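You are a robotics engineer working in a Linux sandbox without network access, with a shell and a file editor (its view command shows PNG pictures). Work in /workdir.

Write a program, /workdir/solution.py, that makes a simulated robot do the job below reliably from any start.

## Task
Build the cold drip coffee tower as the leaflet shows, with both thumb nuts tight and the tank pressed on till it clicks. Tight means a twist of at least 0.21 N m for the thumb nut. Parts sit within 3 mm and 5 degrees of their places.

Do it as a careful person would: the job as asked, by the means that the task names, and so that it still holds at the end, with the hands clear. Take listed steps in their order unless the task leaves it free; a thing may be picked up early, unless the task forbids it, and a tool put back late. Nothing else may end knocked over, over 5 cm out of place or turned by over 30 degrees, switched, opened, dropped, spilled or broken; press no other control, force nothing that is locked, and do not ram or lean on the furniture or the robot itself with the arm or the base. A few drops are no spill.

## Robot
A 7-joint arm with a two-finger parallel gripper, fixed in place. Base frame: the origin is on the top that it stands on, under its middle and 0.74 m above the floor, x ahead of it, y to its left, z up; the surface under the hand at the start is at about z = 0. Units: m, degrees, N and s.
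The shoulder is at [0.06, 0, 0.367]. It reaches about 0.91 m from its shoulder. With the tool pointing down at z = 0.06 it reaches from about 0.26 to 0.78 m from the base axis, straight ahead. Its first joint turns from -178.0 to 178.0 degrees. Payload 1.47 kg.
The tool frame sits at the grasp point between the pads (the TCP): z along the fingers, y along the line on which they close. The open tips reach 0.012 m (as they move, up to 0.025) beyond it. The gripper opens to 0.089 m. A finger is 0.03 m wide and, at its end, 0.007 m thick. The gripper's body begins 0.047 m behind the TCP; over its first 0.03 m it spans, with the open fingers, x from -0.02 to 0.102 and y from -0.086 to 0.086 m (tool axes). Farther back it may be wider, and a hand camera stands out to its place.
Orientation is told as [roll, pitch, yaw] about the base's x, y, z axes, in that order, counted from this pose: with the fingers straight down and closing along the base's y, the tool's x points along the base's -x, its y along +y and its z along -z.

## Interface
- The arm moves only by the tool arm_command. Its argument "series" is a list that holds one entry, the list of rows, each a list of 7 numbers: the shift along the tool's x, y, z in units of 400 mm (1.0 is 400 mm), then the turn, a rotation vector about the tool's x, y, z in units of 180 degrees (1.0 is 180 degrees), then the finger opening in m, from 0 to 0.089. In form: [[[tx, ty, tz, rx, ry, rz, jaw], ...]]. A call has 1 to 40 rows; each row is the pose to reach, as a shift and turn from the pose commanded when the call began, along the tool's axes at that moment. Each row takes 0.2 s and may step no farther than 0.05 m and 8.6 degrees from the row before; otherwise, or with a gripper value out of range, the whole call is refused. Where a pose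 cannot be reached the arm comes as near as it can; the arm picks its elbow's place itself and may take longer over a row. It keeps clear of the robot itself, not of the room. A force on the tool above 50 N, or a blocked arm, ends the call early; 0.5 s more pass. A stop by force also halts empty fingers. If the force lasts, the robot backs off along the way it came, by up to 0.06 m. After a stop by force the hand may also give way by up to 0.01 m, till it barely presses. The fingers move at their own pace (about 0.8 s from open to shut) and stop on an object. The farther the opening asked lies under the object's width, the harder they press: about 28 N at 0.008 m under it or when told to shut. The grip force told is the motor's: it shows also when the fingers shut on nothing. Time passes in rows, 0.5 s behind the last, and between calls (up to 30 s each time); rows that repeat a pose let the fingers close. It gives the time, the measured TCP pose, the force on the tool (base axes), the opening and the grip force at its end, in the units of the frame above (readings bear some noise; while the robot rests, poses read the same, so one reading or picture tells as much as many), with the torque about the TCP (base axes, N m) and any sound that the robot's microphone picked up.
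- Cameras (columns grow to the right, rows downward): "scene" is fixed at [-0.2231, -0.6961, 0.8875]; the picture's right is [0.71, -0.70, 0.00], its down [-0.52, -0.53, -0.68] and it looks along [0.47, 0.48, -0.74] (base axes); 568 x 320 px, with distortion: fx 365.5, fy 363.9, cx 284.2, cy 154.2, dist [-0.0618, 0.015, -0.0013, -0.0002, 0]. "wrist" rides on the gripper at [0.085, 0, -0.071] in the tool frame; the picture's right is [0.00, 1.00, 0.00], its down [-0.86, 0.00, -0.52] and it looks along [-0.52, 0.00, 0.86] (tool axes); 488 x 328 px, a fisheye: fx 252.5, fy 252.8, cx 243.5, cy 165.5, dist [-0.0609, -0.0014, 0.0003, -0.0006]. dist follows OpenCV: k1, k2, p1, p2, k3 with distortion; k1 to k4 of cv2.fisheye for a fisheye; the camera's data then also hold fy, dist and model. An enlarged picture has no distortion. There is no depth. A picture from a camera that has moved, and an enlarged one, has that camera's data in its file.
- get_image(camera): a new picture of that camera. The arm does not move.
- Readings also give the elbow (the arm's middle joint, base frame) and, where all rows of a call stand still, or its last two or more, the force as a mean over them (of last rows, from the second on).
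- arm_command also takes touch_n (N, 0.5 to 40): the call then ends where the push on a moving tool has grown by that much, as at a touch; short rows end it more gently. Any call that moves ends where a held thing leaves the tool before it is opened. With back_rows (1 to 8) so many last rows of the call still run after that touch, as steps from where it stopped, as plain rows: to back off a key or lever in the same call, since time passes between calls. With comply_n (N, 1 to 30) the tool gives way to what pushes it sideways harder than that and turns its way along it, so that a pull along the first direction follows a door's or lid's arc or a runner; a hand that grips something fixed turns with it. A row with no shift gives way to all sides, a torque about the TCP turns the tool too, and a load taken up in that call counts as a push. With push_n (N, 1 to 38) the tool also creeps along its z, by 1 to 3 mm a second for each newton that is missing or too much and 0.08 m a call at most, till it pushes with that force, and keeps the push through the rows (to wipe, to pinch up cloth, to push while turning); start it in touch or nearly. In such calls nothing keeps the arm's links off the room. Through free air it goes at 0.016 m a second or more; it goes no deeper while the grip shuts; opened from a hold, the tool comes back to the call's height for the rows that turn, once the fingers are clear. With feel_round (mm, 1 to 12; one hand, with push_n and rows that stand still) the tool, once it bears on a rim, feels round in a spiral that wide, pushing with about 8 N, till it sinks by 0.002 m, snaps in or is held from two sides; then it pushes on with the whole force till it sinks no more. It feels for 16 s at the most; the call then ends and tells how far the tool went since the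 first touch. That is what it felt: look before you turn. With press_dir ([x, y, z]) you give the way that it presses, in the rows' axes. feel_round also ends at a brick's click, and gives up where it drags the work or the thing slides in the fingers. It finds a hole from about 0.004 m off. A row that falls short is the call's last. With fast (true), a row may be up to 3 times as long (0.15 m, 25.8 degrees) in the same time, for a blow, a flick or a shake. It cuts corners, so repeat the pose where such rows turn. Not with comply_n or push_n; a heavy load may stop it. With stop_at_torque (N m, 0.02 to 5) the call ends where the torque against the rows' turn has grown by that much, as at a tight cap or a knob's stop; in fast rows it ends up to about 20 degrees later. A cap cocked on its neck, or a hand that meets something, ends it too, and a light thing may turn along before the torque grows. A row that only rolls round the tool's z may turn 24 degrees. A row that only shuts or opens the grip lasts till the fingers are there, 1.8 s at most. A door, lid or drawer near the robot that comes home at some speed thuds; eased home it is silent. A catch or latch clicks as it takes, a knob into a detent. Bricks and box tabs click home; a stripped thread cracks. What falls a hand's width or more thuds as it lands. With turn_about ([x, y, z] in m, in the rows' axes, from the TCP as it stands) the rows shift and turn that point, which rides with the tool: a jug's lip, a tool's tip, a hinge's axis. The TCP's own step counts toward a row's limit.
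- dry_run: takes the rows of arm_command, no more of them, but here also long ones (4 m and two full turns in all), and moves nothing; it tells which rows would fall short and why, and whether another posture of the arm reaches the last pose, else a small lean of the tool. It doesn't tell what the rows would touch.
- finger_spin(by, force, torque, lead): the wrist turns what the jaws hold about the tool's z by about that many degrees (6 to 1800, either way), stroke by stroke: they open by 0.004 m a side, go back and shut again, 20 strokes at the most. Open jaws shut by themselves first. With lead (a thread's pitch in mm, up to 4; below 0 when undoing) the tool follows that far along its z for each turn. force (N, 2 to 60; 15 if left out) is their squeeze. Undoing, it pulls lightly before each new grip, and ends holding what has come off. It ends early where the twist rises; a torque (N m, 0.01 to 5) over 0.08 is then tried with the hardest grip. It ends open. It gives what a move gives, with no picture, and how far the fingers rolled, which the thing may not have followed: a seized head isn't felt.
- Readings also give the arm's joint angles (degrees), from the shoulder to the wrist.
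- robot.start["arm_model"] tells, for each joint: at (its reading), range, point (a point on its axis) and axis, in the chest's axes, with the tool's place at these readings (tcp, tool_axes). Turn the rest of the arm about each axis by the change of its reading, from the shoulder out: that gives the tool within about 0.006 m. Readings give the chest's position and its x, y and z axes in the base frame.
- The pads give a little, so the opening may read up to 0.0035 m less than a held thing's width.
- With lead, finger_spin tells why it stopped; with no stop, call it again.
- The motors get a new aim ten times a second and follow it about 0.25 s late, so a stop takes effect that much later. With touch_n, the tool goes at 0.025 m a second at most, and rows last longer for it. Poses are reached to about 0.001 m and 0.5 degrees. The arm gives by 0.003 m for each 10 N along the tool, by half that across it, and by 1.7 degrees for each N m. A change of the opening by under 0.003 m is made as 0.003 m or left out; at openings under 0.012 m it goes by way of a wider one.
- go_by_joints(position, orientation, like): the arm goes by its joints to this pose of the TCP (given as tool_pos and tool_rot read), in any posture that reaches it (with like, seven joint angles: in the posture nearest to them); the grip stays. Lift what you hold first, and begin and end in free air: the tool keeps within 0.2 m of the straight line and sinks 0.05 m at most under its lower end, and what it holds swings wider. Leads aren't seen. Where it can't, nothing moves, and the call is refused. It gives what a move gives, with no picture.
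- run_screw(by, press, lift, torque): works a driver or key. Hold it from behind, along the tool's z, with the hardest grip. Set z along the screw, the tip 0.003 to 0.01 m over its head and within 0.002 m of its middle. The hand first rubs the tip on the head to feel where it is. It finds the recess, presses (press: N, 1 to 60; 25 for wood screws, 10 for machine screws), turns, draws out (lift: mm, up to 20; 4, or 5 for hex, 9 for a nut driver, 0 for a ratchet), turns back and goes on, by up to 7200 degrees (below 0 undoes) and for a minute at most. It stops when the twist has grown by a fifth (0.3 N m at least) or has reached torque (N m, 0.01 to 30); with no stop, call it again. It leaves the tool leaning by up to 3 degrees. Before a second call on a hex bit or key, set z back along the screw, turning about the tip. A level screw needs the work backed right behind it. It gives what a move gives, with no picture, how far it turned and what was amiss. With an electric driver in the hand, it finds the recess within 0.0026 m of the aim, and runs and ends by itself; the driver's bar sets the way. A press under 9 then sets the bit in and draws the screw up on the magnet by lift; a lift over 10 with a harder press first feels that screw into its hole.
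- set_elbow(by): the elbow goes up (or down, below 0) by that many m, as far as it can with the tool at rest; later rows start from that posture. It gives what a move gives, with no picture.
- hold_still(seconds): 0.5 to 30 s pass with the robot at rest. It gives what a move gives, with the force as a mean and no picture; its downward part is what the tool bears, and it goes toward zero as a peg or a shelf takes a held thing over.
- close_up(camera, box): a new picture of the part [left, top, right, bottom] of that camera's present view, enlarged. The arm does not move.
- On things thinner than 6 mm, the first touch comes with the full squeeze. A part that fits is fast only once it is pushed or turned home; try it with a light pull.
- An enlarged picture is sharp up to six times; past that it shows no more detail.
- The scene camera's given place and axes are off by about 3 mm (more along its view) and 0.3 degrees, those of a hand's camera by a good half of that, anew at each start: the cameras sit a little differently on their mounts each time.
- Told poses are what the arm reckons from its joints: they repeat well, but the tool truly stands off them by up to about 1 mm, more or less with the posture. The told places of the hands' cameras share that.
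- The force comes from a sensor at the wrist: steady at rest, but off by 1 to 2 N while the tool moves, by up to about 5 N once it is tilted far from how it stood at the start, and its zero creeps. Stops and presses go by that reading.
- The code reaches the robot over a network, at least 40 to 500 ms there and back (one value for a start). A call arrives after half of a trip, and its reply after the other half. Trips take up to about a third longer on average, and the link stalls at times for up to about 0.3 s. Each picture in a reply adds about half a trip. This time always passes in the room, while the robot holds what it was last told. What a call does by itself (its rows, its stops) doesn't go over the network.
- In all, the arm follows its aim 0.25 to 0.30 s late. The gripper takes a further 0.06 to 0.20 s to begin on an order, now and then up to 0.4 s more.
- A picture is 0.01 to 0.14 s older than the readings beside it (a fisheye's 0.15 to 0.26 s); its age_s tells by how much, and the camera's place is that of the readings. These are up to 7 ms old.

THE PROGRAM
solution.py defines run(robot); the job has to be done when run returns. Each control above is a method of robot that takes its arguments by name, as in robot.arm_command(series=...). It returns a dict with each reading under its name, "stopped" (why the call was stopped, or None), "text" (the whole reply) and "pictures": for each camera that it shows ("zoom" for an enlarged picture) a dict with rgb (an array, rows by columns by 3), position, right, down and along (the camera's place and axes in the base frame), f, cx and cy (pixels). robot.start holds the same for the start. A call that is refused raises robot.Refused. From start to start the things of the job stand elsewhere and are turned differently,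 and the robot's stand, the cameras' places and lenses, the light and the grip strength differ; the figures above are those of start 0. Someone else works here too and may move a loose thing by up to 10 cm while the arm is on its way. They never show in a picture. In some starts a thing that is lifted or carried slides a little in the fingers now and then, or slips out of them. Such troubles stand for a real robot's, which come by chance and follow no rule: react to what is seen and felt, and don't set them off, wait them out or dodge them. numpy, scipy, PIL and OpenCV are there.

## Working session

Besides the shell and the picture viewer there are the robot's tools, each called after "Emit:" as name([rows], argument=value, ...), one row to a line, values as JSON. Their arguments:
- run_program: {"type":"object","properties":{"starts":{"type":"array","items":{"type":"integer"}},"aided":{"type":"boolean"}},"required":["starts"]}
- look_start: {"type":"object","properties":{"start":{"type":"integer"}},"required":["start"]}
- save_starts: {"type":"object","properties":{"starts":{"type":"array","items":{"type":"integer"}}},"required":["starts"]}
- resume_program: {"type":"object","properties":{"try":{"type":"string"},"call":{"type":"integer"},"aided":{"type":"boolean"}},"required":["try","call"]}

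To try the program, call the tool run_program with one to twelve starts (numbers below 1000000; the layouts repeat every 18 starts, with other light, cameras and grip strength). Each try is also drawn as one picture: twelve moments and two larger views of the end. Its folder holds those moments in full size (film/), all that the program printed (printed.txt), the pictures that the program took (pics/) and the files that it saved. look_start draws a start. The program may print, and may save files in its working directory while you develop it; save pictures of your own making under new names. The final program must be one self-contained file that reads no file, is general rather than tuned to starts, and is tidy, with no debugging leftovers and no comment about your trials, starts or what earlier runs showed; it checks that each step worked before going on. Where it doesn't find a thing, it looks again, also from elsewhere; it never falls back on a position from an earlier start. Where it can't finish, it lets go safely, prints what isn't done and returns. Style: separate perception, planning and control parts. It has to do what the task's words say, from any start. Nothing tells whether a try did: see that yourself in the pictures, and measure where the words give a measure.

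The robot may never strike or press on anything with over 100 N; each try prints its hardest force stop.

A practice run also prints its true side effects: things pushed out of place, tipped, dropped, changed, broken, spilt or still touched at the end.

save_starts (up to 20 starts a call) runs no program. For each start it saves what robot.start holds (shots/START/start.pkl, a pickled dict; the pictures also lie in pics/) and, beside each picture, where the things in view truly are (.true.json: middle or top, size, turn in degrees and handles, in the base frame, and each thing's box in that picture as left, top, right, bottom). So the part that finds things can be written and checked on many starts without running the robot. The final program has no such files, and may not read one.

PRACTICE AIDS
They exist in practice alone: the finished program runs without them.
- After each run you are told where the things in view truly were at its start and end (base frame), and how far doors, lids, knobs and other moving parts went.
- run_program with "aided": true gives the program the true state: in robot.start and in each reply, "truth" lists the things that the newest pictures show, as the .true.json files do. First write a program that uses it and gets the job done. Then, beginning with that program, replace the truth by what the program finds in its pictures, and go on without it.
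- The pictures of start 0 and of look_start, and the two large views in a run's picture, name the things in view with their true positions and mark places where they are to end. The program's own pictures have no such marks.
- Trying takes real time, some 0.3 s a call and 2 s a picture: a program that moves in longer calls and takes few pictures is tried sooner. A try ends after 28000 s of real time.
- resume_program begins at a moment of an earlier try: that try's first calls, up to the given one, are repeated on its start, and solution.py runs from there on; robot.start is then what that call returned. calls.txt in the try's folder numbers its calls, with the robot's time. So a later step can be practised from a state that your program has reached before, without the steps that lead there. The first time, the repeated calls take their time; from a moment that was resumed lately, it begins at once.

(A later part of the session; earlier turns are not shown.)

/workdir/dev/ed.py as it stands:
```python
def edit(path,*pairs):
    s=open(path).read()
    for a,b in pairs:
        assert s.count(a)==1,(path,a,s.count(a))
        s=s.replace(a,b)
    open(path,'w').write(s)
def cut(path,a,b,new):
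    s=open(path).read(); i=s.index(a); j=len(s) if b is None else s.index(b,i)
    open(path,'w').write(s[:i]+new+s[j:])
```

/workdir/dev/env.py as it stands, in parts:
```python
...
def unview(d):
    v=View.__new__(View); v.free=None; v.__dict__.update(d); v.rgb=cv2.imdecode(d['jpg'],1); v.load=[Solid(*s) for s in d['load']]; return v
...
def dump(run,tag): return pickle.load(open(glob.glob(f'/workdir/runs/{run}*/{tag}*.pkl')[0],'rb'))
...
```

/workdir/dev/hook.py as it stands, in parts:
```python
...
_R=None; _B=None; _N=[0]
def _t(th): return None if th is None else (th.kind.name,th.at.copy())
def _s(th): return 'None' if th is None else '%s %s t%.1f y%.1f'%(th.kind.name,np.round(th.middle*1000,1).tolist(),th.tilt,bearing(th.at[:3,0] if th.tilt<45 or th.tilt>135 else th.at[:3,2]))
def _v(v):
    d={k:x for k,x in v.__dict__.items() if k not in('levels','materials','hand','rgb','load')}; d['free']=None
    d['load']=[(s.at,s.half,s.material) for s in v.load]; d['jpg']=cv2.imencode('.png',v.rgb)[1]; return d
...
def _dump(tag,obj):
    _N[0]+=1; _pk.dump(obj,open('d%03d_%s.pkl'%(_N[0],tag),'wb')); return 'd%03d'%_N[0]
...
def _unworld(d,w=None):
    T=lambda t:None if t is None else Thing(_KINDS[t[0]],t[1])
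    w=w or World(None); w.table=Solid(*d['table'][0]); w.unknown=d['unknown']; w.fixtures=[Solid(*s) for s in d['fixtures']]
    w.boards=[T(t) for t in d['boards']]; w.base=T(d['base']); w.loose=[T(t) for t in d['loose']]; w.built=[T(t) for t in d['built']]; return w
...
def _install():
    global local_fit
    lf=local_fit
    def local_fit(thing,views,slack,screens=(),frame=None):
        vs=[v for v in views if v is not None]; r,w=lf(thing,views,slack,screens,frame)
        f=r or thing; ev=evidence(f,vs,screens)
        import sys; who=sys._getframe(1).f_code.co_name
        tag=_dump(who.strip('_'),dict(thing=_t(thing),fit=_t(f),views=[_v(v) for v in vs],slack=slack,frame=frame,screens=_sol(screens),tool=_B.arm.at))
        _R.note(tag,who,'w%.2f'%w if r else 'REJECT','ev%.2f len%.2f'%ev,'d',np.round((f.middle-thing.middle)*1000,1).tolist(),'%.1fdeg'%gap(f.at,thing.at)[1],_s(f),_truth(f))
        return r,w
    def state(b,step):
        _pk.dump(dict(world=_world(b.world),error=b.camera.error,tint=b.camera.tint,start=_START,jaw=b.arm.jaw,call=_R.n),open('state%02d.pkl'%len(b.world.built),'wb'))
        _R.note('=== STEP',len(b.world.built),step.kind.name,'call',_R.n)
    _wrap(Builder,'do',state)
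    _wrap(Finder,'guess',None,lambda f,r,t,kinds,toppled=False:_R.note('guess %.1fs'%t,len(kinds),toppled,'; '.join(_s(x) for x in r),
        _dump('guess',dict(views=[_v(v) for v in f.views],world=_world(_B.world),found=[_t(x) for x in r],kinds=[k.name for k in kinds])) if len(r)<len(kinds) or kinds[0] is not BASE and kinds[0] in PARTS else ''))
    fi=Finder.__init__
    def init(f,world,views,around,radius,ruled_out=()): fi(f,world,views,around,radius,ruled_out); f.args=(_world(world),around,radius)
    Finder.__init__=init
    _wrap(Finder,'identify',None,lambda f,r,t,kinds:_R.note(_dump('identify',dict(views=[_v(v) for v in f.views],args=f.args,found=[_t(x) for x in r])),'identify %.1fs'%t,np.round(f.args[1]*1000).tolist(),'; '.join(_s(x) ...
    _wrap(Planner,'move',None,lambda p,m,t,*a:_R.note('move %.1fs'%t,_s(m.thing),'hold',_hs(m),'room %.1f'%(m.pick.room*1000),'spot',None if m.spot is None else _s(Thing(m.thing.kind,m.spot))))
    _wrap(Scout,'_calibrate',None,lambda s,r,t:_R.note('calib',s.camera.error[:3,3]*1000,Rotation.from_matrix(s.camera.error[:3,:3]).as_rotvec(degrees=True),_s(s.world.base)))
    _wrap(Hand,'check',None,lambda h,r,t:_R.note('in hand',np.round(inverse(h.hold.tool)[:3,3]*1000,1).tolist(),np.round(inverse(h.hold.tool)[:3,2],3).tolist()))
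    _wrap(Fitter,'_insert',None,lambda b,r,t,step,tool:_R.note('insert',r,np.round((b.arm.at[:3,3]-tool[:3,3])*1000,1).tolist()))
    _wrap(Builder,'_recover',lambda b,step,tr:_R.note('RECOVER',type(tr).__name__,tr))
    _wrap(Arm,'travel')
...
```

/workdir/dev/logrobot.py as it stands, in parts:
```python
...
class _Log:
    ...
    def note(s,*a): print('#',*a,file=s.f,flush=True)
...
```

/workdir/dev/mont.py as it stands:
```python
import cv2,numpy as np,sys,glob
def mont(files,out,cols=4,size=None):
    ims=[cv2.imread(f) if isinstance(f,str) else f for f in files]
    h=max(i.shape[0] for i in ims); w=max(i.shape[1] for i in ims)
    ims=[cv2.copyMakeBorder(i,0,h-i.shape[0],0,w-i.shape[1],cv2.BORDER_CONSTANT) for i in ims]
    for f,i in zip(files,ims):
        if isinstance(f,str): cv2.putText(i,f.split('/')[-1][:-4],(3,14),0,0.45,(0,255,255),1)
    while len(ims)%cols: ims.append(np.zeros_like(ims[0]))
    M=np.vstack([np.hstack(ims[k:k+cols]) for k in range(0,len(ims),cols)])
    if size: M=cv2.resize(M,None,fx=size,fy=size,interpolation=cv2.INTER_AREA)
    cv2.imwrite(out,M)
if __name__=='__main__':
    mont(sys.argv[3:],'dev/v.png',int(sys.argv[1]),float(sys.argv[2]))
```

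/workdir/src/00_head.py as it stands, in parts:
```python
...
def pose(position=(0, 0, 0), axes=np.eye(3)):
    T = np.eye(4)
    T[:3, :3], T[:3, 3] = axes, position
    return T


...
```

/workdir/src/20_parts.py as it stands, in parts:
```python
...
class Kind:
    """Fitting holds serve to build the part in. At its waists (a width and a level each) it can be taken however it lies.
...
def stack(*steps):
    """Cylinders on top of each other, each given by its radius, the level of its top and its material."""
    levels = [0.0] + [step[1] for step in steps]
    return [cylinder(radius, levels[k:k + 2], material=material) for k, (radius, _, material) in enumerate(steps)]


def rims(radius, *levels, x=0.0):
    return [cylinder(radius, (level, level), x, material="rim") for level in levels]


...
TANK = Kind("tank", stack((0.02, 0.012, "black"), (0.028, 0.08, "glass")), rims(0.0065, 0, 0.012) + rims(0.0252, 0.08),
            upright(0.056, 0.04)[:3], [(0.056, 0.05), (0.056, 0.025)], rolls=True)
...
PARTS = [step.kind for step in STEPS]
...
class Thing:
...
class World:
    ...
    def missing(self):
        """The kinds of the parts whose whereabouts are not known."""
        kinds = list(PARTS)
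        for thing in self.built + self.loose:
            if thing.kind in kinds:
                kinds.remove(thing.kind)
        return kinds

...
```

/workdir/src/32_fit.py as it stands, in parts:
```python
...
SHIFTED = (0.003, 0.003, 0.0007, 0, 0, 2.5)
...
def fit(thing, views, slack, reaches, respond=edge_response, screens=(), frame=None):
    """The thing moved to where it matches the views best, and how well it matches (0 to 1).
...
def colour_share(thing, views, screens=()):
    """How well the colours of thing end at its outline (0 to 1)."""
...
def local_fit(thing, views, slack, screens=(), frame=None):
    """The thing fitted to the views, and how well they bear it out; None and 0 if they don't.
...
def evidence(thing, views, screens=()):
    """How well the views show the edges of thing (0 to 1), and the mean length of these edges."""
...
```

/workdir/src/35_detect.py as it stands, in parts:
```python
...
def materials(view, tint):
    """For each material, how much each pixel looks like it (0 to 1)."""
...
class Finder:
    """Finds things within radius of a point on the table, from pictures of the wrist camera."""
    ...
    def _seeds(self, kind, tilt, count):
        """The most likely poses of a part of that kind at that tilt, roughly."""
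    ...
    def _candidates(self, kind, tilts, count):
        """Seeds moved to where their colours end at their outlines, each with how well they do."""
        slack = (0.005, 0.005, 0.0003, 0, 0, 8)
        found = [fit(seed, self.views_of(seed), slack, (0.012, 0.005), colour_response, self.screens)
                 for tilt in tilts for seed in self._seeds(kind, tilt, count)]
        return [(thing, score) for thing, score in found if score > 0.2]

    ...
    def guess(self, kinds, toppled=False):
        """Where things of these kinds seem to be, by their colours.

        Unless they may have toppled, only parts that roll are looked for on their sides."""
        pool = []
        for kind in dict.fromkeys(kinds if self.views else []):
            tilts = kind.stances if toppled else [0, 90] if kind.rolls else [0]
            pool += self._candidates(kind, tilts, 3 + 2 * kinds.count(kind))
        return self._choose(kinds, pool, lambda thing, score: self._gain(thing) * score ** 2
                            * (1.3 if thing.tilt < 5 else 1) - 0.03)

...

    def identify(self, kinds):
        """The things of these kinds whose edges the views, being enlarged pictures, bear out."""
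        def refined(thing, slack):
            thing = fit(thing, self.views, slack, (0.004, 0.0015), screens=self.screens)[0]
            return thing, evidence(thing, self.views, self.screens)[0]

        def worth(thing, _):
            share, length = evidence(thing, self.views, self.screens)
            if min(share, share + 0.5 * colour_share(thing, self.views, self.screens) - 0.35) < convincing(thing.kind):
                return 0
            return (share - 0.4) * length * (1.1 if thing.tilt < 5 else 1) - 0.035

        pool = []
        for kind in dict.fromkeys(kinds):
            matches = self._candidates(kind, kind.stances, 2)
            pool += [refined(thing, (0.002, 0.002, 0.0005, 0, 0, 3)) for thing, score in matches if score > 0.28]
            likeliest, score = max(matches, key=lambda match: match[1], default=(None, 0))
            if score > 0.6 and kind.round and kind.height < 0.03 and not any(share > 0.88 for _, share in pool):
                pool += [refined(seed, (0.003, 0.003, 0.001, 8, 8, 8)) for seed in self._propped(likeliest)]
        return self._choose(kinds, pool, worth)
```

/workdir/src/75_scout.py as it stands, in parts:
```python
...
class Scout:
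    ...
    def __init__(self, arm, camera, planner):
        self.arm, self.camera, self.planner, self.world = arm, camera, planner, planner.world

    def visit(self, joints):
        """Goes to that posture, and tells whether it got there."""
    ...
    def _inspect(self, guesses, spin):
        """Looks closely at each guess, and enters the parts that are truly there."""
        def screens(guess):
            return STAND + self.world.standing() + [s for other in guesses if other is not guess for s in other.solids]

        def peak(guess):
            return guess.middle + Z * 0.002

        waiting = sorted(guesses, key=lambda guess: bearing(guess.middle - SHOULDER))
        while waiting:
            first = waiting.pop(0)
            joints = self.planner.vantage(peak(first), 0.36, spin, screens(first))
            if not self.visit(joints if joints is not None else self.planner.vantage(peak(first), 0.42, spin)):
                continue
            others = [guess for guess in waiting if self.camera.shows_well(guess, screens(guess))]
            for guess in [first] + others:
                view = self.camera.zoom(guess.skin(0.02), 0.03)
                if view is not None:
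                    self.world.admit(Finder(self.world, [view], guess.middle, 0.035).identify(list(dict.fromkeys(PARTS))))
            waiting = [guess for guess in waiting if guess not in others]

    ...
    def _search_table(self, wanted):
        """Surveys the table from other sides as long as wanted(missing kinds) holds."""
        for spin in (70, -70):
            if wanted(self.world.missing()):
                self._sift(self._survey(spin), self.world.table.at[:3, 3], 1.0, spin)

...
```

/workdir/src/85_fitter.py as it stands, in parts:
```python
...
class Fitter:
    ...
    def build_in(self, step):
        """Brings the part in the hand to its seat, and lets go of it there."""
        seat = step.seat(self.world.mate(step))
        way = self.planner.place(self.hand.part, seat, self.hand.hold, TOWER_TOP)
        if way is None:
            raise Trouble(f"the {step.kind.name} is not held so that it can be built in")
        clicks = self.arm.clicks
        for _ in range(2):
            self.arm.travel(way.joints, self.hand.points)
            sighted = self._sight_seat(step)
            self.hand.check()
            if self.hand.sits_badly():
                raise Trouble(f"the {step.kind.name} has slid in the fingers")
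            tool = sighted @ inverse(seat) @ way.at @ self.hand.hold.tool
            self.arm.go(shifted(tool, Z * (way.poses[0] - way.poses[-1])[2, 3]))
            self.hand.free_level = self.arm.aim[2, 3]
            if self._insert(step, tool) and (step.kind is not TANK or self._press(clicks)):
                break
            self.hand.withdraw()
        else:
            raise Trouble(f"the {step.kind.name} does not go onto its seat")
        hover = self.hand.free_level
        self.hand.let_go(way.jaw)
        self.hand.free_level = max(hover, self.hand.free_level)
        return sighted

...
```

```bash
cd /workdir && cat dev/lg.sh; grep -n "^#" runs/020_start72/log.txt | cut -c1-230 | sed -n 1,140p
```

```text
#!/bin/bash
# lg.sh run from to : compact view of log lines between two markers
awk -v a="$2" -v b="$3" 'index($0,a){p=1} p{print} p&&index($0,b)&&!index($0,a){exit}' /workdir/runs/$1*/log.txt | grep -v "close_up\|get_image\|hold_still" | sed -E "s/arm_command //; s/'series': //; s/\[[0-9]+\] //; s/(\[[^]]*\] [0-9.]+ -?[0-9.]+) \[[^]]*\]/\1/; s/the force on the tool changed by as much as was asked; the commanded pose now lies on the row's line.*/TOUCH/; s/'position'.*'like': [^}]*//; s/ TRUE.*', \[/ T[/; s/\.0([],])/\1/g; s/, /,/g" | cut -c1-${4:-260}
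1:# === STEP 12 thumb nut call 0
2:# move 7.5s thumb nut [343.7, -25.7, 9.6] t14.6 y-90.1 hold F30/16 room 6.9 spot thumb nut [320.0, -300.0, 8.2] t0.0 y40.9
10:# d001 _sight w1.49 ev1.00 len0.16 d [0.4, 1.2, -0.5] 0.9deg thumb nut [344.1, -24.5, 9.2] t15.0 y74.4  TRUE [('thumb nut', [0.344, -0.025, 0.009], 14)]
15:# d002 _sight w1.48 ev0.99 len0.15 d [0.4, 1.0, -0.6] 1.8deg thumb nut [344.1, -24.7, 9.1] t13.8 y74.4  TRUE [('thumb nut', [0.344, -0.025, 0.009], 14)]
20:# d003 _gripped w1.46 ev0.99 len0.14 d [-0.2, 0.2, -0.0] 0.3deg thumb nut [343.4, -24.4, 9.4] t13.8 y74.1  TRUE [('thumb nut', [0.344, -0.025, 0.009], 14)]
26:# d004 check w1.44 ev0.98 len0.14 d [0.1, -0.0, 0.0] 0.0deg thumb nut [377.2, -26.4, 128.8] t13.8 y74.1  TRUE [('thumb nut', [0.378, -0.027, 0.129], 14)]
27:# d005 check w1.45 ev0.97 len0.14 d [0.3, 1.0, -1.1] 3.1deg thumb nut [377.5, -25.4, 127.6] t16.9 y74.1  TRUE [('thumb nut', [0.378, -0.027, 0.129], 14)]
28:# in hand [-8.6, 0.8, 29.6] [0.511, -0.052, -0.858]
29:# RECOVER Trouble the thumb nut cannot be set down there
35:# d006 check w1.41 ev0.95 len0.14 d [-0.0, -0.0, 0.0] 0.0deg thumb nut [319.9, -299.7, 127.1] t0.3 y-169.3  TRUE [('thumb nut', [0.32, -0.299, 0.127], 3)]
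36:# d007 check w1.46 ev0.98 len0.14 d [-1.3, -0.2, -1.9] 6.3deg thumb nut [318.6, -299.9, 125.1] t6.4 y-169.0  TRUE [('thumb nut', [0.32, -0.299, 0.127], 3)]
37:# in hand [-11.4, 0.9, 30.1] [0.602, -0.052, -0.797]
43:# move 0.2s thumb nut [320.0, -300.0, 8.7] t0.0 y-169.1 hold 0 room 60.0 spot None
48:# d008 _sight w1.47 ev0.99 len0.18 d [1.2, 0.6, -0.5] 0.0deg thumb nut [321.2, -299.4, 8.3] t0.0 y130.9  TRUE [('thumb nut', [0.322, -0.299, 0.008], 0)]
53:# d009 _sight w1.47 ev0.98 len0.18 d [1.1, 1.0, -1.8] 0.0deg thumb nut [321.1, -299.0, 6.9] t0.0 y130.9  TRUE [('thumb nut', [0.322, -0.299, 0.008], 0)]
58:# d010 _gripped w1.45 ev1.00 len0.13 d [-0.1, 0.2, -0.0] 0.0deg thumb nut [320.9, -298.9, 7.5] t0.0 y130.9  TRUE [('thumb nut', [0.321, -0.3, 0.008], 0)]
64:# d011 check w1.45 ev0.98 len0.13 d [-0.1, 0.0, 0.1] 0.0deg thumb nut [320.5, -298.5, 127.8] t0.0 y130.9  TRUE [('thumb nut', [0.321, -0.299, 0.128], 0)]
65:# d012 check w1.47 ev1.00 len0.13 d [-0.4, 0.4, -0.4] 1.0deg thumb nut [320.1, -298.1, 127.4] t1.0 y130.9  TRUE [('thumb nut', [0.321, -0.299, 0.128], 0)]
66:# in hand [-0.3, 0.0, 28.3] [-0.003, -0.001, -1.0]
77:# d013 _sight_seat w1.41 ev0.97 len0.03 d [-0.2, 0.2, 0.2] 0.2deg rods [287.4, -135.6, 122.1] t0.0 y6.4  TRUE [('drip tower base', [0.288, -0.136, 0.122], 0), ('wide hole shelf', [0.288, -0.136, 0.132], 0), ('grounds cup', [0.2
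78:# d014 _sight_seat w1.41 ev0.97 len0.03 d [0.0, -0.0, -0.0] 0.0deg rod [357.0, -127.8, 122.1] t0.0 y6.4 
80:# d015 check w1.46 ev0.99 len0.13 d [-0.1, 0.0, 0.1] 0.0deg thumb nut [382.1, -96.8, 287.8] t0.2 y141.2  TRUE [('thumb nut', [0.383, -0.097, 0.288], 0)]
81:# d016 check w1.46 ev0.99 len0.13 d [-0.1, 0.1, 0.0] 0.4deg thumb nut [382.1, -96.8, 287.8] t0.6 y141.2  TRUE [('thumb nut', [0.383, -0.097, 0.288], 0)]
82:# in hand [-0.3, 0.0, 28.3] [-0.003, -0.001, -1.0]
86:# insert True [0.2, -0.0, 6.5]
93:# d017 tighten w1.46 ev0.98 len0.18 d [0.5, 0.3, -0.1] 0.0deg thumb nut [357.4, -127.6, 245.0] t0.0 y6.4  TRUE [('rod collar', [0.358, -0.128, 0.226], 0), ('thumb nut', [0.358, -0.128, 0.245], 0)]
100:# d018 tighten w1.46 ev0.99 len0.18 d [-0.2, -0.3, -0.2] 0.0deg thumb nut [357.2, -127.8, 244.3] t0.0 y6.4  TRUE [('rod collar', [0.358, -0.128, 0.226], 0), ('thumb nut', [0.358, -0.128, 0.244], 0)]
107:# d019 tighten w1.46 ev0.99 len0.18 d [0.1, 0.3, 0.1] 0.0deg thumb nut [357.3, -127.5, 243.9] t0.0 y6.4  TRUE [('rod collar', [0.358, -0.128, 0.226], 0), ('thumb nut', [0.358, -0.127, 0.244], 0)]
114:# d020 tighten w1.40 ev0.93 len0.18 d [-0.2, 0.2, -0.0] 0.0deg thumb nut [357.1, -127.3, 243.4] t0.0 y6.4  TRUE [('rod collar', [0.358, -0.127, 0.226], 0), ('thumb nut', [0.358, -0.127, 0.243], 0)]
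121:# d021 tighten w1.46 ev0.99 len0.18 d [0.4, 0.2, 0.2] 0.0deg thumb nut [357.5, -127.0, 243.2] t0.0 y6.4  TRUE [('rod collar', [0.358, -0.127, 0.226], 0), ('thumb nut', [0.358, -0.127, 0.243], 0)]
128:# d022 tighten w1.45 ev0.99 len0.18 d [0.1, 0.2, -0.2] 0.0deg thumb nut [357.6, -126.8, 242.5] t0.0 y6.4  TRUE [('rod collar', [0.358, -0.127, 0.226], 0), ('thumb nut', [0.358, -0.127, 0.242], 0)]
135:# d023 tighten w1.46 ev0.99 len0.18 d [-0.0, 0.0, -0.2] 0.0deg thumb nut [357.5, -126.8, 241.8] t0.0 y6.4  TRUE [('rod collar', [0.358, -0.127, 0.226], 0), ('thumb nut', [0.358, -0.127, 0.242], 0)]
142:# d024 tighten w1.46 ev0.99 len0.18 d [-0.1, -0.2, 0.0] 0.0deg thumb nut [357.4, -127.1, 241.3] t0.0 y6.4  TRUE [('rod collar', [0.358, -0.127, 0.226], 0), ('thumb nut', [0.358, -0.127, 0.241], 0)]
149:# d025 tighten w1.46 ev0.99 len0.18 d [0.2, 0.3, 0.4] 0.0deg thumb nut [357.5, -126.8, 241.2] t0.0 y6.4  TRUE [('rod collar', [0.358, -0.127, 0.226], 0), ('thumb nut', [0.358, -0.127, 0.241], 0)]
156:# d026 tighten w1.45 ev0.99 len0.18 d [-0.2, 0.5, -0.2] 0.0deg thumb nut [357.3, -126.3, 240.6] t0.0 y6.4  TRUE [('rod collar', [0.358, -0.127, 0.226], 0), ('thumb nut', [0.358, -0.127, 0.24], 0)]
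163:# d027 tighten w1.45 ev0.98 len0.18 d [0.2, -0.2, -0.3] 0.0deg thumb nut [357.5, -126.5, 239.8] t0.0 y6.4  TRUE [('rod collar', [0.358, -0.127, 0.226], 0), ('thumb nut', [0.358, -0.127, 0.24], 0)]
170:# d028 tighten w1.43 ev0.97 len0.18 d [-0.0, -0.2, 0.1] 0.0deg thumb nut [357.5, -126.7, 239.5] t0.0 y6.4  TRUE [('rod collar', [0.358, -0.127, 0.226], 0), ('thumb nut', [0.358, -0.127, 0.239], 0)]
177:# d029 tighten w1.46 ev0.99 len0.18 d [0.1, 0.3, -0.1] 0.0deg thumb nut [357.6, -126.4, 238.9] t0.0 y6.4  TRUE [('rod collar', [0.358, -0.127, 0.226], 0), ('thumb nut', [0.358, -0.126, 0.239], 0)]
184:# d030 tighten w1.45 ev0.98 len0.18 d [-0.1, 0.2, 0.1] 0.0deg thumb nut [357.5, -126.2, 238.5] t0.0 y6.4  TRUE [('rod collar', [0.358, -0.127, 0.226], 0), ('thumb nut', [0.358, -0.126, 0.239], 0)]
191:# d031 tighten w1.45 ev0.98 len0.18 d [0.1, 0.3, -0.1] 0.0deg thumb nut [357.6, -125.9, 237.9] t0.0 y6.4  TRUE [('rod collar', [0.358, -0.127, 0.226], 0), ('thumb nut', [0.358, -0.126, 0.238], 0)]
198:# d032 tighten w1.46 ev0.99 len0.18 d [0.0, -0.2, 0.1] 0.0deg thumb nut [357.6, -126.1, 237.5] t0.0 y6.4  TRUE [('rod collar', [0.358, -0.127, 0.226], 0), ('thumb nut', [0.358, -0.126, 0.238], 0)]
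206:# d033 <genexpr> w1.47 ev0.99 len0.18 d [-0.4, 0.2, -0.9] 0.0deg thumb nut [357.2, -125.9, 237.2] t0.0 y6.4  TRUE [('rod collar', [0.358, -0.127, 0.226], 0), ('thumb nut', [0.358, -0.126, 0.237], 0)]
207:# === STEP 13 drip valve call 164
208:# move 0.1s drip valve [154.4, -289.8, 19.6] t0.0 y0.0 hold 0 room 60.0 spot None
214:# d034 _sight w1.46 ev0.99 len0.26 d [-0.3, 0.1, -0.2] 0.0deg drip valve [154.2, -289.7, 19.4] t0.0 y105.0  TRUE [('drip valve', [0.155, -0.29, 0.02], 0)]
219:# d035 _sight w1.41 ev0.93 len0.27 d [-0.1, 0.2, -0.5] 0.0deg drip valve [154.3, -289.6, 19.1] t0.0 y105.0  TRUE [('drip valve', [0.155, -0.29, 0.02], 0)]
224:# d036 _gripped w1.44 ev0.97 len0.23 d [0.2, -0.5, -0.0] 0.0deg drip valve [154.6, -290.0, 20.0] t0.0 y105.0  TRUE [('drip valve', [0.155, -0.29, 0.02], 0)]
230:# d037 check w1.43 ev0.96 len0.23 d [-0.0, 0.1, 0.1] 0.0deg drip valve [154.5, -289.3, 140.2] t0.0 y105.0  TRUE [('drip valve', [0.155, -0.29, 0.14], 0)]
231:# d038 check w1.44 ev0.97 len0.23 d [-0.2, 0.7, -0.5] 0.9deg drip valve [154.3, -288.7, 139.7] t0.9 y105.0  TRUE [('drip valve', [0.155, -0.29, 0.14], 0)]
232:# in hand [0.2, 0.1, 45.1] [0.001, -0.002, -1.0]
241:# d039 _sight_seat w1.33 ev0.96 len0.40 d [1.1, 1.0, -1.3] 0.3deg small-hole shelf [288.0, -134.8, 216.7] t0.0 y6.7  TRUE [('small hole shelf', [0.289, -0.135, 0.217], 0)]
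243:# d040 check w1.37 ev0.90 len0.23 d [0.1, -0.0, -0.1] 0.0deg drip valve [302.9, -98.9, 293.2] t0.2 y156.4  TRUE [('drip valve', [0.303, -0.099, 0.294], 0)]
244:# d041 check w1.42 ev0.94 len0.23 d [-0.9, 0.3, -0.9] 0.6deg drip valve [302.0, -98.5, 292.4] t0.7 y156.4  TRUE [('drip valve', [0.303, -0.099, 0.294], 0)]
245:# in hand [0.2, 0.1, 45.1] [0.001, -0.002, -1.0]
251:# insert True [0.7, -0.1, -0.1]
259:# d042 <genexpr> w1.46 ev0.97 len0.21 d [0.3, 0.3, -0.1] 0.2deg drip valve [288.3, -134.5, 221.5] t0.2 y6.7  TRUE [('small hole shelf', [0.289, -0.135, 0.217], 0), ('drip valve', [0.289, -0.135, 0.222], 0)]
260:# d043 <genexpr> w1.46 ev0.97 len0.21 d [0.4, 0.3, -0.1] 0.3deg drip valve [288.3, -134.5, 221.6] t0.3 y6.7  TRUE [('small hole shelf', [0.289, -0.135, 0.217], 0), ('drip valve', [0.289, -0.135, 0.222], 0)]
261:# === STEP 14 tank call 203
262:# move 0.5s tank [358.2, -491.0, 27.6] t90.0 y160.6 hold F56/47 room 60.0 spot tank [320.0, -500.0, 40.0] t0.0 y27.5
268:# d044 _sight w0.98 ev0.61 len0.70 d [-0.1, -0.3, 0.3] 0.0deg tank [358.0, -491.2, 27.9] t90.0 y160.6 
273:# d045 _sight w0.96 ev0.62 len0.70 d [-0.0, -0.3, 0.4] 0.1deg tank [358.1, -491.2, 28.0] t90.0 y160.7 
278:# d046 _gripped w0.87 ev0.60 len0.59 d [-0.2, -0.1, 0.0] 0.0deg tank [358.0, -491.0, 28.0] t90.0 y160.7 
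284:# d047 check w0.89 ev0.63 len0.59 d [1.1, -0.2, 0.1] 0.0deg tank [359.7, -491.4, 147.5] t90.0 y160.7 
285:# d048 check w0.95 ev0.68 len0.59 d [0.7, -0.3, 0.9] 0.2deg tank [359.4, -491.5, 148.3] t90.2 y160.7 
286:# in hand [38.3, -0.1, 49.5] [-0.71, 0.002, -0.705]
290:# d049 check w0.89 ev0.61 len0.59 d [0.1, 0.0, 0.9] 0.0deg tank [320.1, -499.9, 160.5] t0.1 y57.5 
291:# d050 check w0.87 ev0.60 len0.59 d [0.2, 0.2, 1.0] 0.3deg tank [320.2, -499.7, 160.5] t0.2 y57.5 
292:# in hand [37.5, -0.1, 48.9] [-0.71, 0.002, -0.705]
298:# move 0.0s tank [320.0, -500.0, 40.0] t0.0 y57.5 hold 0 room 60.0 spot None
302:# d051 _sight w1.06 ev0.77 len0.78 d [-0.2, -0.3, -1.5] 0.0deg tank [319.8, -500.3, 38.5] t0.0 y117.5 
307:# d052 _sight w0.59 ev0.44 len0.78 d [-0.2, -0.3, -1.5] 0.0deg tank [319.8, -500.3, 38.5] t0.0 y117.5 
308:# d053 _sight REJECT ev0.11 len0.78 d [0.0, 0.0, 0.0] 0.0deg tank [320.0, -500.0, 40.0] t0.0 y117.5 
309:# RECOVER Astray the tank is not where it was
322:# guess 1.0s 1 False tank [412.1, -527.3, 39.9] t0.0 y0.0 d054
326:# d055 identify 2.0s [412.0, -527.0, 40.0] 
327:# guess 1.1s 1 False tank [407.3, -532.0, 40.0] t0.0 y-0.0 d056
331:# d057 identify 1.3s [407.0, -532.0, 40.0] 
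332:# guess 1.1s 1 True  d058
333:# guess 0.1s 3 False something [422.1, -528.1, 5.0] t0.0 y0.0 d059
337:# d060 identify 1.4s [422.0, -528.0, 5.0] 
368:# guess 3.1s 1 False tank [409.8, -526.5, 39.9] t0.0 y0.0 d061
373:# d062 identify 1.3s [410.0, -526.0, 40.0] 
374:# guess 2.5s 1 False tank [412.9, -523.3, 40.0] t0.0 y-0.0 d063
378:# d064 identify 1.2s [413.0, -523.0, 40.0] carafe [409.2, -529.8, 36.5] t180.0 y-180.0 ev0.00
379:# guess 3.0s 1 True tank [406.2, -532.9, 40.0] t180.0 y-180.0 d065
383:# d066 identify 1.3s [406.0, -533.0, 40.0] carafe [409.9, -528.5, 36.5] t180.0 y180.0 ev0.00
384:# guess 0.8s 3 False something [354.1, 228.4, 14.9] t0.0 y0.0; something [445.1, -4.8, 14.9] t0.0 y0.0; something [444.5, 227.5, 14.9] t0.0 y0.0 
389:# d067 identify 1.0s [445.0, -5.0, 15.0] 
393:# d068 identify 1.1s [444.0, 228.0, 15.0] 
395:# d069 identify 1.1s [354.0, 228.0, 15.0] 
429:# guess 2.5s 1 False tank [410.8, -527.5, 40.0] t0.0 y-0.0 d070
434:# d071 identify 1.3s [411.0, -527.0, 40.0] carafe [413.5, -526.0, 36.8] t180.0 y-180.0 ev0.00
435:# guess 2.5s 1 False tank [412.6, -530.6, 39.9] t0.0 y-0.0 d072
439:# d073 identify 1.4s [413.0, -531.0, 40.0] 
440:# guess 2.8s 1 True tank [405.3, -530.2, 40.0] t0.0 y0.0 d074
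444:# d075 identify 1.5s [405.0, -530.0, 40.0] carafe [413.6, -525.8, 36.9] t180.0 y180.0 ev0.00
445:# guess 0.8s 3 False something [445.0, -4.8, 14.9] t0.0 y0.0; something [356.6, -2.0, 14.9] t0.0 y-0.0; something [446.7, 224.5, 14.9] t0.0 y0.0 
449:# d076 identify 1.3s [445.0, -5.0, 15.0] 
451:# d077 identify 1.1s [357.0, -2.0, 15.0] 
455:# d078 identify 1.1s [447.0, 225.0, 15.0] 
466:# guess 1.3s 1 False  d079
467:# guess 1.3s 1 False  d080
468:# guess 1.2s 1 True  d081
469:# guess 0.3s 3 False something [289.3, 117.5, 25.0] t0.0 y0.0; something [273.4, -33.0, 25.0] t0.0 y-0.0; something [357.0, -0.2, 15.0] t0.0 y-0.0 
473:# d082 identify 1.1s [273.0, -33.0, 25.0] 
475:# d083 identify 1.2s [357.0, -0.0, 15.0] 
477:# d084 identify 1.1s [289.0, 118.0, 25.0] 
509:# guess 2.9s 1 False tank [410.5, -526.5, 39.9] t0.0 y0.0 d085
514:# d086 identify 1.3s [411.0, -527.0, 40.0] carafe [409.7, -528.9, 36.5] t180.0 y180.0 ev0.00
515:# guess 2.9s 1 False tank [407.6, -530.8, 40.0] t0.0 y-0.0 d087
519:# d088 identify 1.2s [408.0, -531.0, 40.0] carafe [409.6, -528.9, 36.6] t180.0 y180.0 ev0.00
520:# guess 3.5s 1 True tank [410.5, -520.8, 40.0] t0.0 y-0.0 d089
524:# d090 identify 1.3s [410.0, -521.0, 40.0] carafe [409.3, -530.1, 36.3] t180.0 y180.0 ev0.00
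525:# guess 0.8s 3 False something [354.0, 228.4, 14.9] t0.0 y0.0; something [445.0, -3.4, 14.9] t0.0 y0.0; something [443.7, 227.8, 14.9] t0.0 y-0.0 
530:# d091 identify 0.9s [445.0, -3.0, 15.0] 
534:# d092 identify 1.0s [444.0, 228.0, 15.0] 
536:# d093 identify 1.1s [354.0, 228.0, 15.0] 
570:# guess 2.5s 1 False tank [410.6, -528.3, 40.0] t0.0 y0.0 d094
575:# d095 identify 1.3s [411.0, -528.0, 40.0] carafe [413.2, -526.0, 36.8] t180.0 y-180.0 ev0.00
576:# guess 2.2s 1 False tank [414.5, -530.5, 39.9] t0.0 y-0.0 d096
580:# d097 identify 1.1s [414.0, -531.0, 40.0] carafe [412.8, -525.5, 36.8] t180.0 y180.0 ev0.00
581:# guess 2.5s 1 True tank [405.1, -529.6, 40.0] t0.0 y0.0 d098
585:# d099 identify 1.3s [405.0, -530.0, 40.0] 
586:# guess 0.7s 3 False something [445.2, -4.2, 14.9] t0.0 y-0.0; something [446.4, 224.5, 14.9] t0.0 y-0.0; something [356.6, 0.1, 14.9] t0.0 y-0.0 
590:# d100 identify 1.2s [445.0, -4.0, 15.0] 
592:# d101 identify 1.0s [357.0, 0.0, 15.0] 
596:# d102 identify 1.1s [446.0, 224.0, 15.0] 
597:# RECOVER Trouble the tank is not to be found
608:# guess 1.1s 1 False  d103
609:# guess 1.2s 1 False  d104
610:# guess 1.4s 1 True  d105
611:# guess 0.3s 3 False something [289.5, 117.4, 25.0] t0.0 y0.0; something [272.8, -32.8, 25.0] t0.0 y-0.0; something [356.6, -0.5, 15.0] t0.0 y0.0 
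615:# d106 identify 1.0s [273.0, -33.0, 25.0] 
617:# d107 identify 1.0s [357.0, -1.0, 15.0] 
619:# d108 identify 1.0s [289.0, 117.0, 25.0] 
651:# guess 2.7s 1 False tank [411.0, -525.7, 40.0] t0.0 y-0.0 d109
656:# d110 identify 1.2s [411.0, -526.0, 40.0] carafe [409.6, -528.9, 36.7] t180.0 y180.0 ev0.00
657:# guess 2.6s 1 False tank [405.4, -534.0, 40.0] t0.0 y0.0 d111
661:# d112 identify 1.2s [405.0, -534.0, 40.0] carafe [409.5, -528.9, 36.5] t180.0 y180.0 ev0.00
662:# guess 3.1s 1 True tank [407.9, -523.7, 40.0] t0.0 y0.0 d113
```

```bash
cd /workdir && cat dev/show.py; cat dev/env.py; python3 dev/show.py 020 d051 d055 d057 d064 d062 d073
```

```text
# show.py run tag [tag..] : overlays (green fit, red prior) of dumped fits
exec(open('/workdir/dev/env.py').read())
ims=[]; run=sys.argv[1]
for tag in sys.argv[2:]:
    if tag.startswith('0'): run=tag; continue
    d=dump(run,tag); scr=[Solid(*s) for s in d.get('screens',[])]
    things=[(TH(d['fit']),(0,255,0))] if 'fit' in d else [(TH(t),(0,255,0)) for t in d['found']]
    for v in d['views'][:int(os.environ.get('NV',4))]:
        im=overlay(unview(v),things,1,scr); k=380/max(im.shape[:2]); im=cv2.resize(im,None,fx=k,fy=k,interpolation=cv2.INTER_AREA)
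        im=np.pad(im,((0,380-im.shape[0]),(0,380-im.shape[1]),(0,0))); cv2.putText(im,tag,(2,12),0,0.45,(0,0,255),1); ims.append(im)
mont(ims,'dev/v.png',min(4,len(ims)),1.0)
import sys,glob,pickle,os; sys.path.insert(0,'/workdir/dev')
from mont import mont
from cam0 import start,loadpic
for _f in sorted(glob.glob('/workdir/src/*.py')): exec(compile(open(_f).read(),_f,'exec'))
np.set_printoptions(precision=4,suppress=True,linewidth=170)
def plane(v,o,eu,ev,ur,vr,S,grid=None,lab=2):
    U,V=np.meshgrid(np.arange(ur[0],ur[1],1/S),np.arange(vr[0],vr[1],1/S))
    im=v.sample(v.rgb[...,::-1].copy(),v.project(np.array(o)+U[...,None]*np.array(eu)+V[...,None]*np.array(ev)))
    im=(255*(im/255.)**0.75).astype('u1')
    if grid:
        for t in np.arange(np.ceil(ur[0]/grid)*grid,ur[1]-1/S,grid):
            x=int(round((t-ur[0])*S)); im[::5,x]=(0,0,255) if abs(t)>1e-6 else (0,255,0)
            if round(t/grid)%lab==0: cv2.putText(im,'%d'%round(t*1000),(x-8,im.shape[0]-4),0,0.35,(0,255,255),1)
        for t in np.arange(np.ceil(vr[0]/grid)*grid,vr[1]-1/S,grid):
            y=int(round((t-vr[0])*S)); im[y,::5]=(0,0,255) if abs(t)>1e-6 else (0,255,0)
            if round(t/grid)%lab==0: cv2.putText(im,'%d'%round(-t*1000),(0,y+3),0,0.35,(0,255,255),1)
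    return im
exec(open('/workdir/dev/truthworld.py').read())
def overlay(v,things,scale=1,screens=()):
    im=(255*(v.rgb[...,::-1]/255.)**0.65).astype('u1').copy()
    if scale!=1: im=cv2.resize(im,None,fx=scale,fy=scale,interpolation=cv2.INTER_CUBIC)
    for th,col in things:
        e=visible_edges(th,v,screens)
        for u in (v.project(e.points)+0.5)*scale-0.5: cv2.circle(im,tuple(np.int32(np.round(u*16))),12,col,-1,cv2.LINE_AA,4)
    return im
KINDS={k.name:k for k in NAMES.values()}
exec(open('/workdir/dev/hook.py').read().split('def _wrap')[0]); exec('def _hs'+open('/workdir/dev/hook.py').read().split('def _hs')[1].split('\n')[0])
def unview(d):
    v=View.__new__(View); v.free=None; v.__dict__.update(d); v.rgb=cv2.imdecode(d['jpg'],1); v.load=[Solid(*s) for s in d['load']]; return v
def TH(t): return Thing(_KINDS[t[0]],t[1])
def dump(run,tag): return pickle.load(open(glob.glob(f'/workdir/runs/{run}*/{tag}*.pkl')[0],'rb'))
def topview(w,c=(0.25,0),half=0.55,S=400,extra=(),title=''):
    im=np.full((S,S,3),255,'u1'); k=S/2/half
    px=lambda p:np.int32(np.c_[S/2-(p[:,1]-c[1])*k,S/2-(p[:,0]-c[0])*k])
    for ss,col in [([w.table],(250,225,200)),(STAND[:1]+STAND[2:]+POLE[:1],(90,90,90)),(w.fixtures,(200,200,200)),(w.board_solids(),(130,190,230)),(w.base.solids[:1],(60,90,140)),(w.base.solids[1:],(0,0,0))]+[(t.solids,(0,160,0) if t.kind.clear else (0,0,200)) for t in w.loose]:
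        for s in ss: cv2.fillConvexPoly(im,cv2.convexHull(px(s.skin(0.01 if max(s.half)<0.1 else 0.1))),col)
    for t in w.loose: cv2.putText(im,t.kind.name.split()[-1][:3] if 'sleeve' not in t.kind.name else t.kind.name[:2],tuple(px(t.middle[None])[0]+(4,-4)),0,0.35,(0,0,0),1)
    for P,col in extra:
        for u in px(P): cv2.circle(im,tuple(u),0,col,-1)
    cv2.putText(im,title,(3,14),0,0.5,(0,0,255),1); return im
```

View /workdir/dev/v.png

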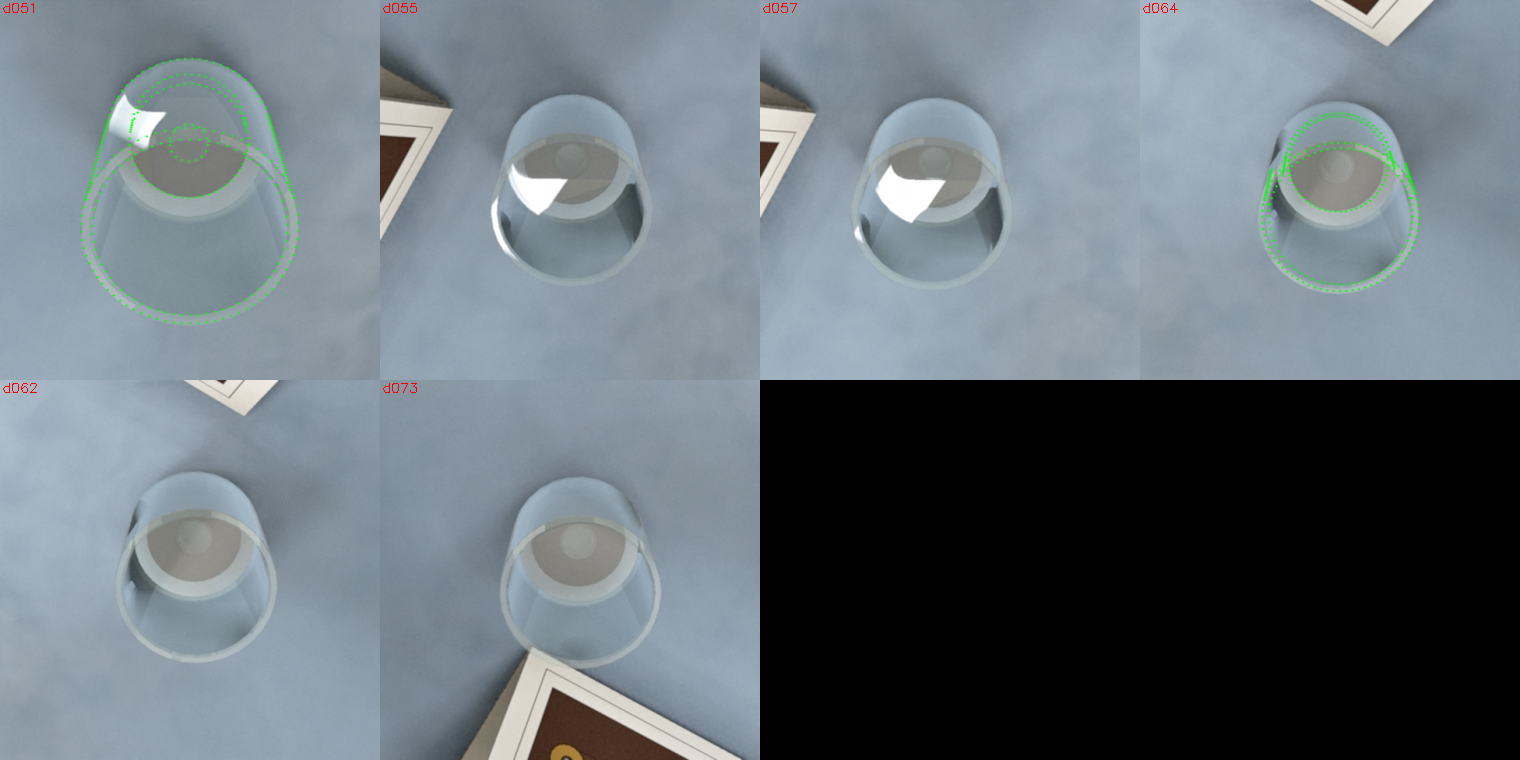

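```bash
cd /workdir && export OMP_NUM_THREADS=1 OPENBLAS_NUM_THREADS=1 && cat > /tmp/t1.py <<'EOF'
exec(open('/workdir/dev/env.py').read())
ims=[]
for tag in ['d055','d057','d060','d062','d064','d066','d071','d073']:
    d=dump('020',tag); w=_unworld(d['args'][0]); vs=[unview(v) for v in d['views']]
    f=Finder(w,vs,*d['args'][1:])
    true=Thing(TANK,pose((0.4115,-0.527,0)))
    t,_=local_fit(true,f.views,SHIFTED)
    t=t or true
    print(tag,'true',_s(t),'ev %.2f len %.2f'%evidence(t,f.views),'col %.2f'%colour_share(t,f.views))
    print('   seeds',[_s(s) for s in f._seeds(TANK,0,2)])
    for th,sc in f._candidates(TANK,[0],2):
        r=fit(th,f.views,(0.002,0.002,0.0005,0,0,3),(0.004,0.0015))[0]
        print('   cand',_s(th),'%.2f'%sc,'->',_s(r),'%.2f'%evidence(r,f.views)[0])
    v=f.views[0]
    if len(ims)<9: ims+= [cv2.resize(cv2.cvtColor((v.materials[m]*255).astype('u1'),cv2.COLOR_GRAY2BGR),(250,250)) for m in ('glass','black','anything')]
mont(ims,'dev/v.png',6,1.0)
EOF
python3 /tmp/t1.py
```

```text
d055 true tank [410.7, -526.4, 37.9] t0.0 y0.0 ev 0.77 len 0.78 col 0.43
   seeds ['tank [394.1, -503.3, 40.0] t0.0 y0.0']
d057 true tank [410.9, -526.5, 38.3] t0.0 y0.0 ev 0.73 len 0.78 col 0.48
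   seeds ['tank [398.3, -499.0, 40.0] t0.0 y0.0']
d060 true tank [410.5, -526.5, 37.9] t0.0 y-0.0 ev 0.71 len 0.73 col 0.34
   seeds ['tank [398.1, -504.1, 40.0] t0.0 y0.0']
   cand tank [394.1, -499.2, 40.0] t0.0 y-0.0 0.23 -> tank [392.0, -497.6, 40.0] t0.0 y-0.0 0.28
d062 true tank [411.0, -527.8, 38.2] t0.0 y0.0 ev 0.79 len 0.78 col 0.45
   seeds ['tank [388.8, -541.5, 40.0] t0.0 y0.0', 'tank [433.8, -508.5, 40.0] t0.0 y0.0']
d064 true tank [410.6, -527.6, 38.0] t0.0 y0.0 ev 0.78 len 0.78 col 0.47
   seeds ['tank [388.9, -544.3, 40.0] t0.0 y0.0', 'tank [433.9, -508.3, 40.0] t0.0 y0.0']
d066 true tank [410.7, -527.5, 37.8] t0.0 y0.0 ev 0.81 len 0.78 col 0.44
   seeds ['tank [388.2, -538.9, 40.0] t0.0 y0.0']
d071 true tank [411.8, -526.5, 37.8] t0.0 y-0.0 ev 0.79 len 0.74 col 0.42
   seeds ['tank [431.8, -512.5, 40.0] t0.0 y0.0', 'tank [386.8, -542.5, 40.0] t0.0 y0.0']
d073 true tank [411.7, -526.6, 37.9] t0.0 y-0.0 ev 0.79 len 0.75 col 0.43
   seeds ['tank [433.6, -512.6, 40.0] t0.0 y0.0', 'tank [385.6, -545.6, 40.0] t0.0 y0.0']
```

View /workdir/dev/v.png

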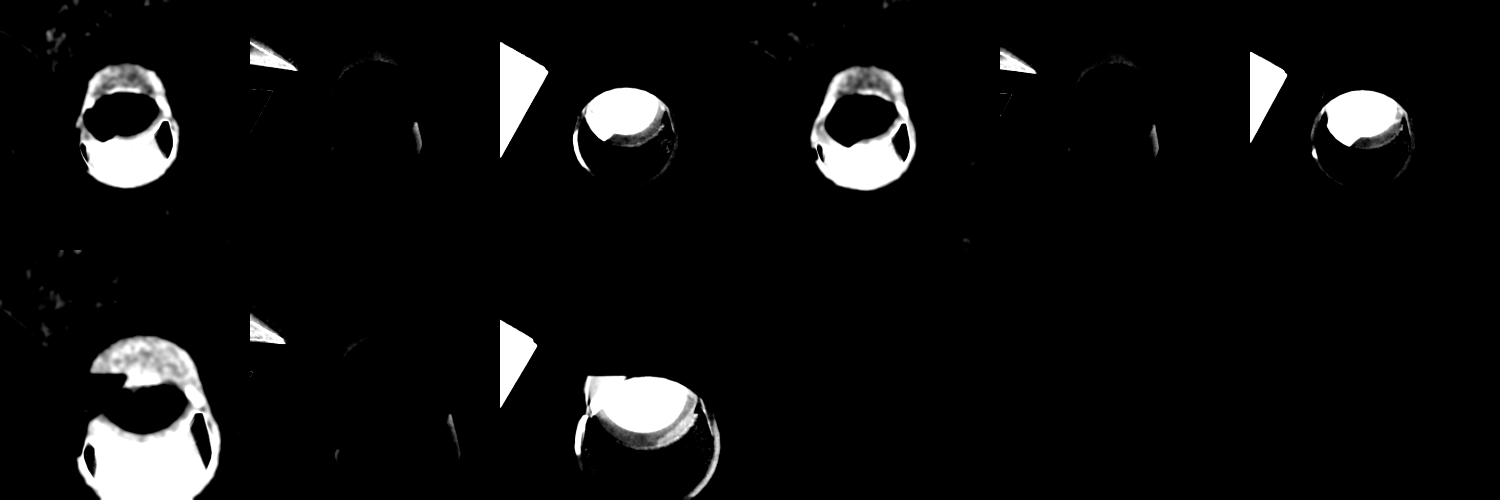

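```bash
cd /workdir && export OMP_NUM_THREADS=1 OPENBLAS_NUM_THREADS=1 && cat > /tmp/e1.py <<'EOF'
import sys; sys.path.insert(0,'/workdir/dev')
from ed import edit
edit('/workdir/src/35_detect.py',
('''    def identify(self, kinds):
        """The things of these kinds whose edges the views, being enlarged pictures, bear out."""''',
'''    def identify(self, kinds, guess):
        """The things of these kinds whose edges the views, being enlarged pictures of the guess, bear out."""'''),
('''        pool = []
        for kind in dict.fromkeys(kinds):
            matches''','''        seen, _ = local_fit(guess, self.views, SHIFTED, self.screens)
        pool = [(seen, 0)] if seen else []
        for kind in dict.fromkeys(kinds):
            matches'''))
edit('/workdir/src/75_scout.py',
('identify(list(dict.fromkeys(PARTS))))','identify(list(dict.fromkeys(PARTS)), guess))'),
('''self.world = arm, camera, planner, planner.world
''','''self.world = arm, camera, planner, planner.world
        self.sides = itertools.cycle((70, -70, 0, 135, -135))
'''),
('''        for spin in (70, -70):
            if wanted(self.world.missing()):
''','''        for _ in range(2):
            if wanted(self.world.missing()):
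                spin = next(self.sides)
'''))
edit('/workdir/dev/hook.py',
("lambda f,r,t,kinds:_R.note(_dump('identify',dict(views=[_v(v) for v in f.views],args=f.args,","lambda f,r,t,kinds,g:_R.note(_dump('identify',dict(views=[_v(v) for v in f.views],guess=_t(g),args=f.args,"),
("import sys; who=sys._getframe(1).f_code.co_name","import sys; who=sys._getframe(1).f_code.co_name\n        if who=='identify': return r,w\n        if who=='<genexpr>': who='sits_right'"))
EOF
python3 /tmp/e1.py; cat > /tmp/t1.py <<'EOF'
exec(open('/workdir/dev/env.py').read())
for tag,g in [('d055',(412.1,-527.3)),('d057',(407.3,-532)),('d062',(409.8,-526.5)),('d064',(412.9,-523.3)),('d073',(412.6,-530.6)),('d090',(410.5,-520.8))]:
    d=dump('020',tag); w=_unworld(d['args'][0]); vs=[unview(v) for v in d['views']]
    f=Finder(w,vs,*d['args'][1:])
    print(tag,[_s(t) for t in f.identify(list(dict.fromkeys(PARTS)),Thing(TANK,pose((g[0]/1000,g[1]/1000,0))))])
EOF
python3 /tmp/t1.py
```

```text
d055 ['tank [410.7, -526.4, 37.9] t0.0 y0.0']
d057 ['tank [410.9, -526.5, 38.2] t0.0 y0.0']
d062 ['tank [411.0, -527.8, 38.2] t0.0 y0.0']
d064 ['tank [410.5, -527.6, 38.0] t0.0 y0.0']
d073 ['tank [411.7, -526.6, 37.8] t0.0 y-0.0']
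d090 ['tank [410.7, -527.7, 38.6] t0.0 y-0.0']
```

```bash
cd /workdir && export OMP_NUM_THREADS=1 OPENBLAS_NUM_THREADS=1 && cat > /tmp/t1.py <<'EOF'
exec(open('/workdir/dev/env.py').read())
sets=[]
for tag,g in [('d055',(410.7,-526.4)),('d062',(411,-527.8)),('d064',(410.5,-527.6)),('d073',(411.7,-526.6)),('d051',(319.8,-500.3))]:
    d=dump('020',tag); sets.append(([unview(v) for v in d['views']],g))
def mk(rf,hf,rg,ri,top=0.08): return Kind("tank", stack((rf, hf, "black"), (rg, top, "glass")), rims(0.0065, 0, hf) + rims(ri, top))
def score(p):
    k=mk(*p); ev=[];dz=[]
    for vs,g in sets:
        t=Thing(k,pose((g[0]/1000,g[1]/1000,0)))
        t,sc=fit(t,vs,(0.001,0.001,0,0,0,0),(0.002,0.001)); ev.append(sc)
        t2,_=fit(t,vs,(0.001,0.001,0.002,0,0,0),(0.002,0.001)); dz.append(t2.at[2,3]*1000)
    return np.mean(ev),np.round(dz,1)
p=[0.02,0.012,0.028,0.0252]
print(p,score(p))
for it in range(2):
  for i,st in enumerate((0.0002,0.0005,0.0001,0.0001)):
    c=[(score(p[:i]+[p[i]+st*k]+p[i+1:])[0],p[i]+st*k) for k in range(-4,5)]
    p[i]=round(max(c)[1],5)
  print(p,score(p))
EOF
python3 /tmp/t1.py
```

```text
[0.02, 0.012, 0.028, 0.0252] (np.float64(0.39988910126163646), array([-2.3, -1.9, -2.2, -2.3, -1.6]))
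[0.0198, 0.0115, 0.0278, 0.0248] (np.float64(0.5610588506625762), array([ 0. ,  0.3,  0. , -0.1,  0. ]))
[0.0198, 0.0115, 0.0278, 0.0248] (np.float64(0.5610588506625762), array([ 0. ,  0.3,  0. , -0.1,  0. ]))
```

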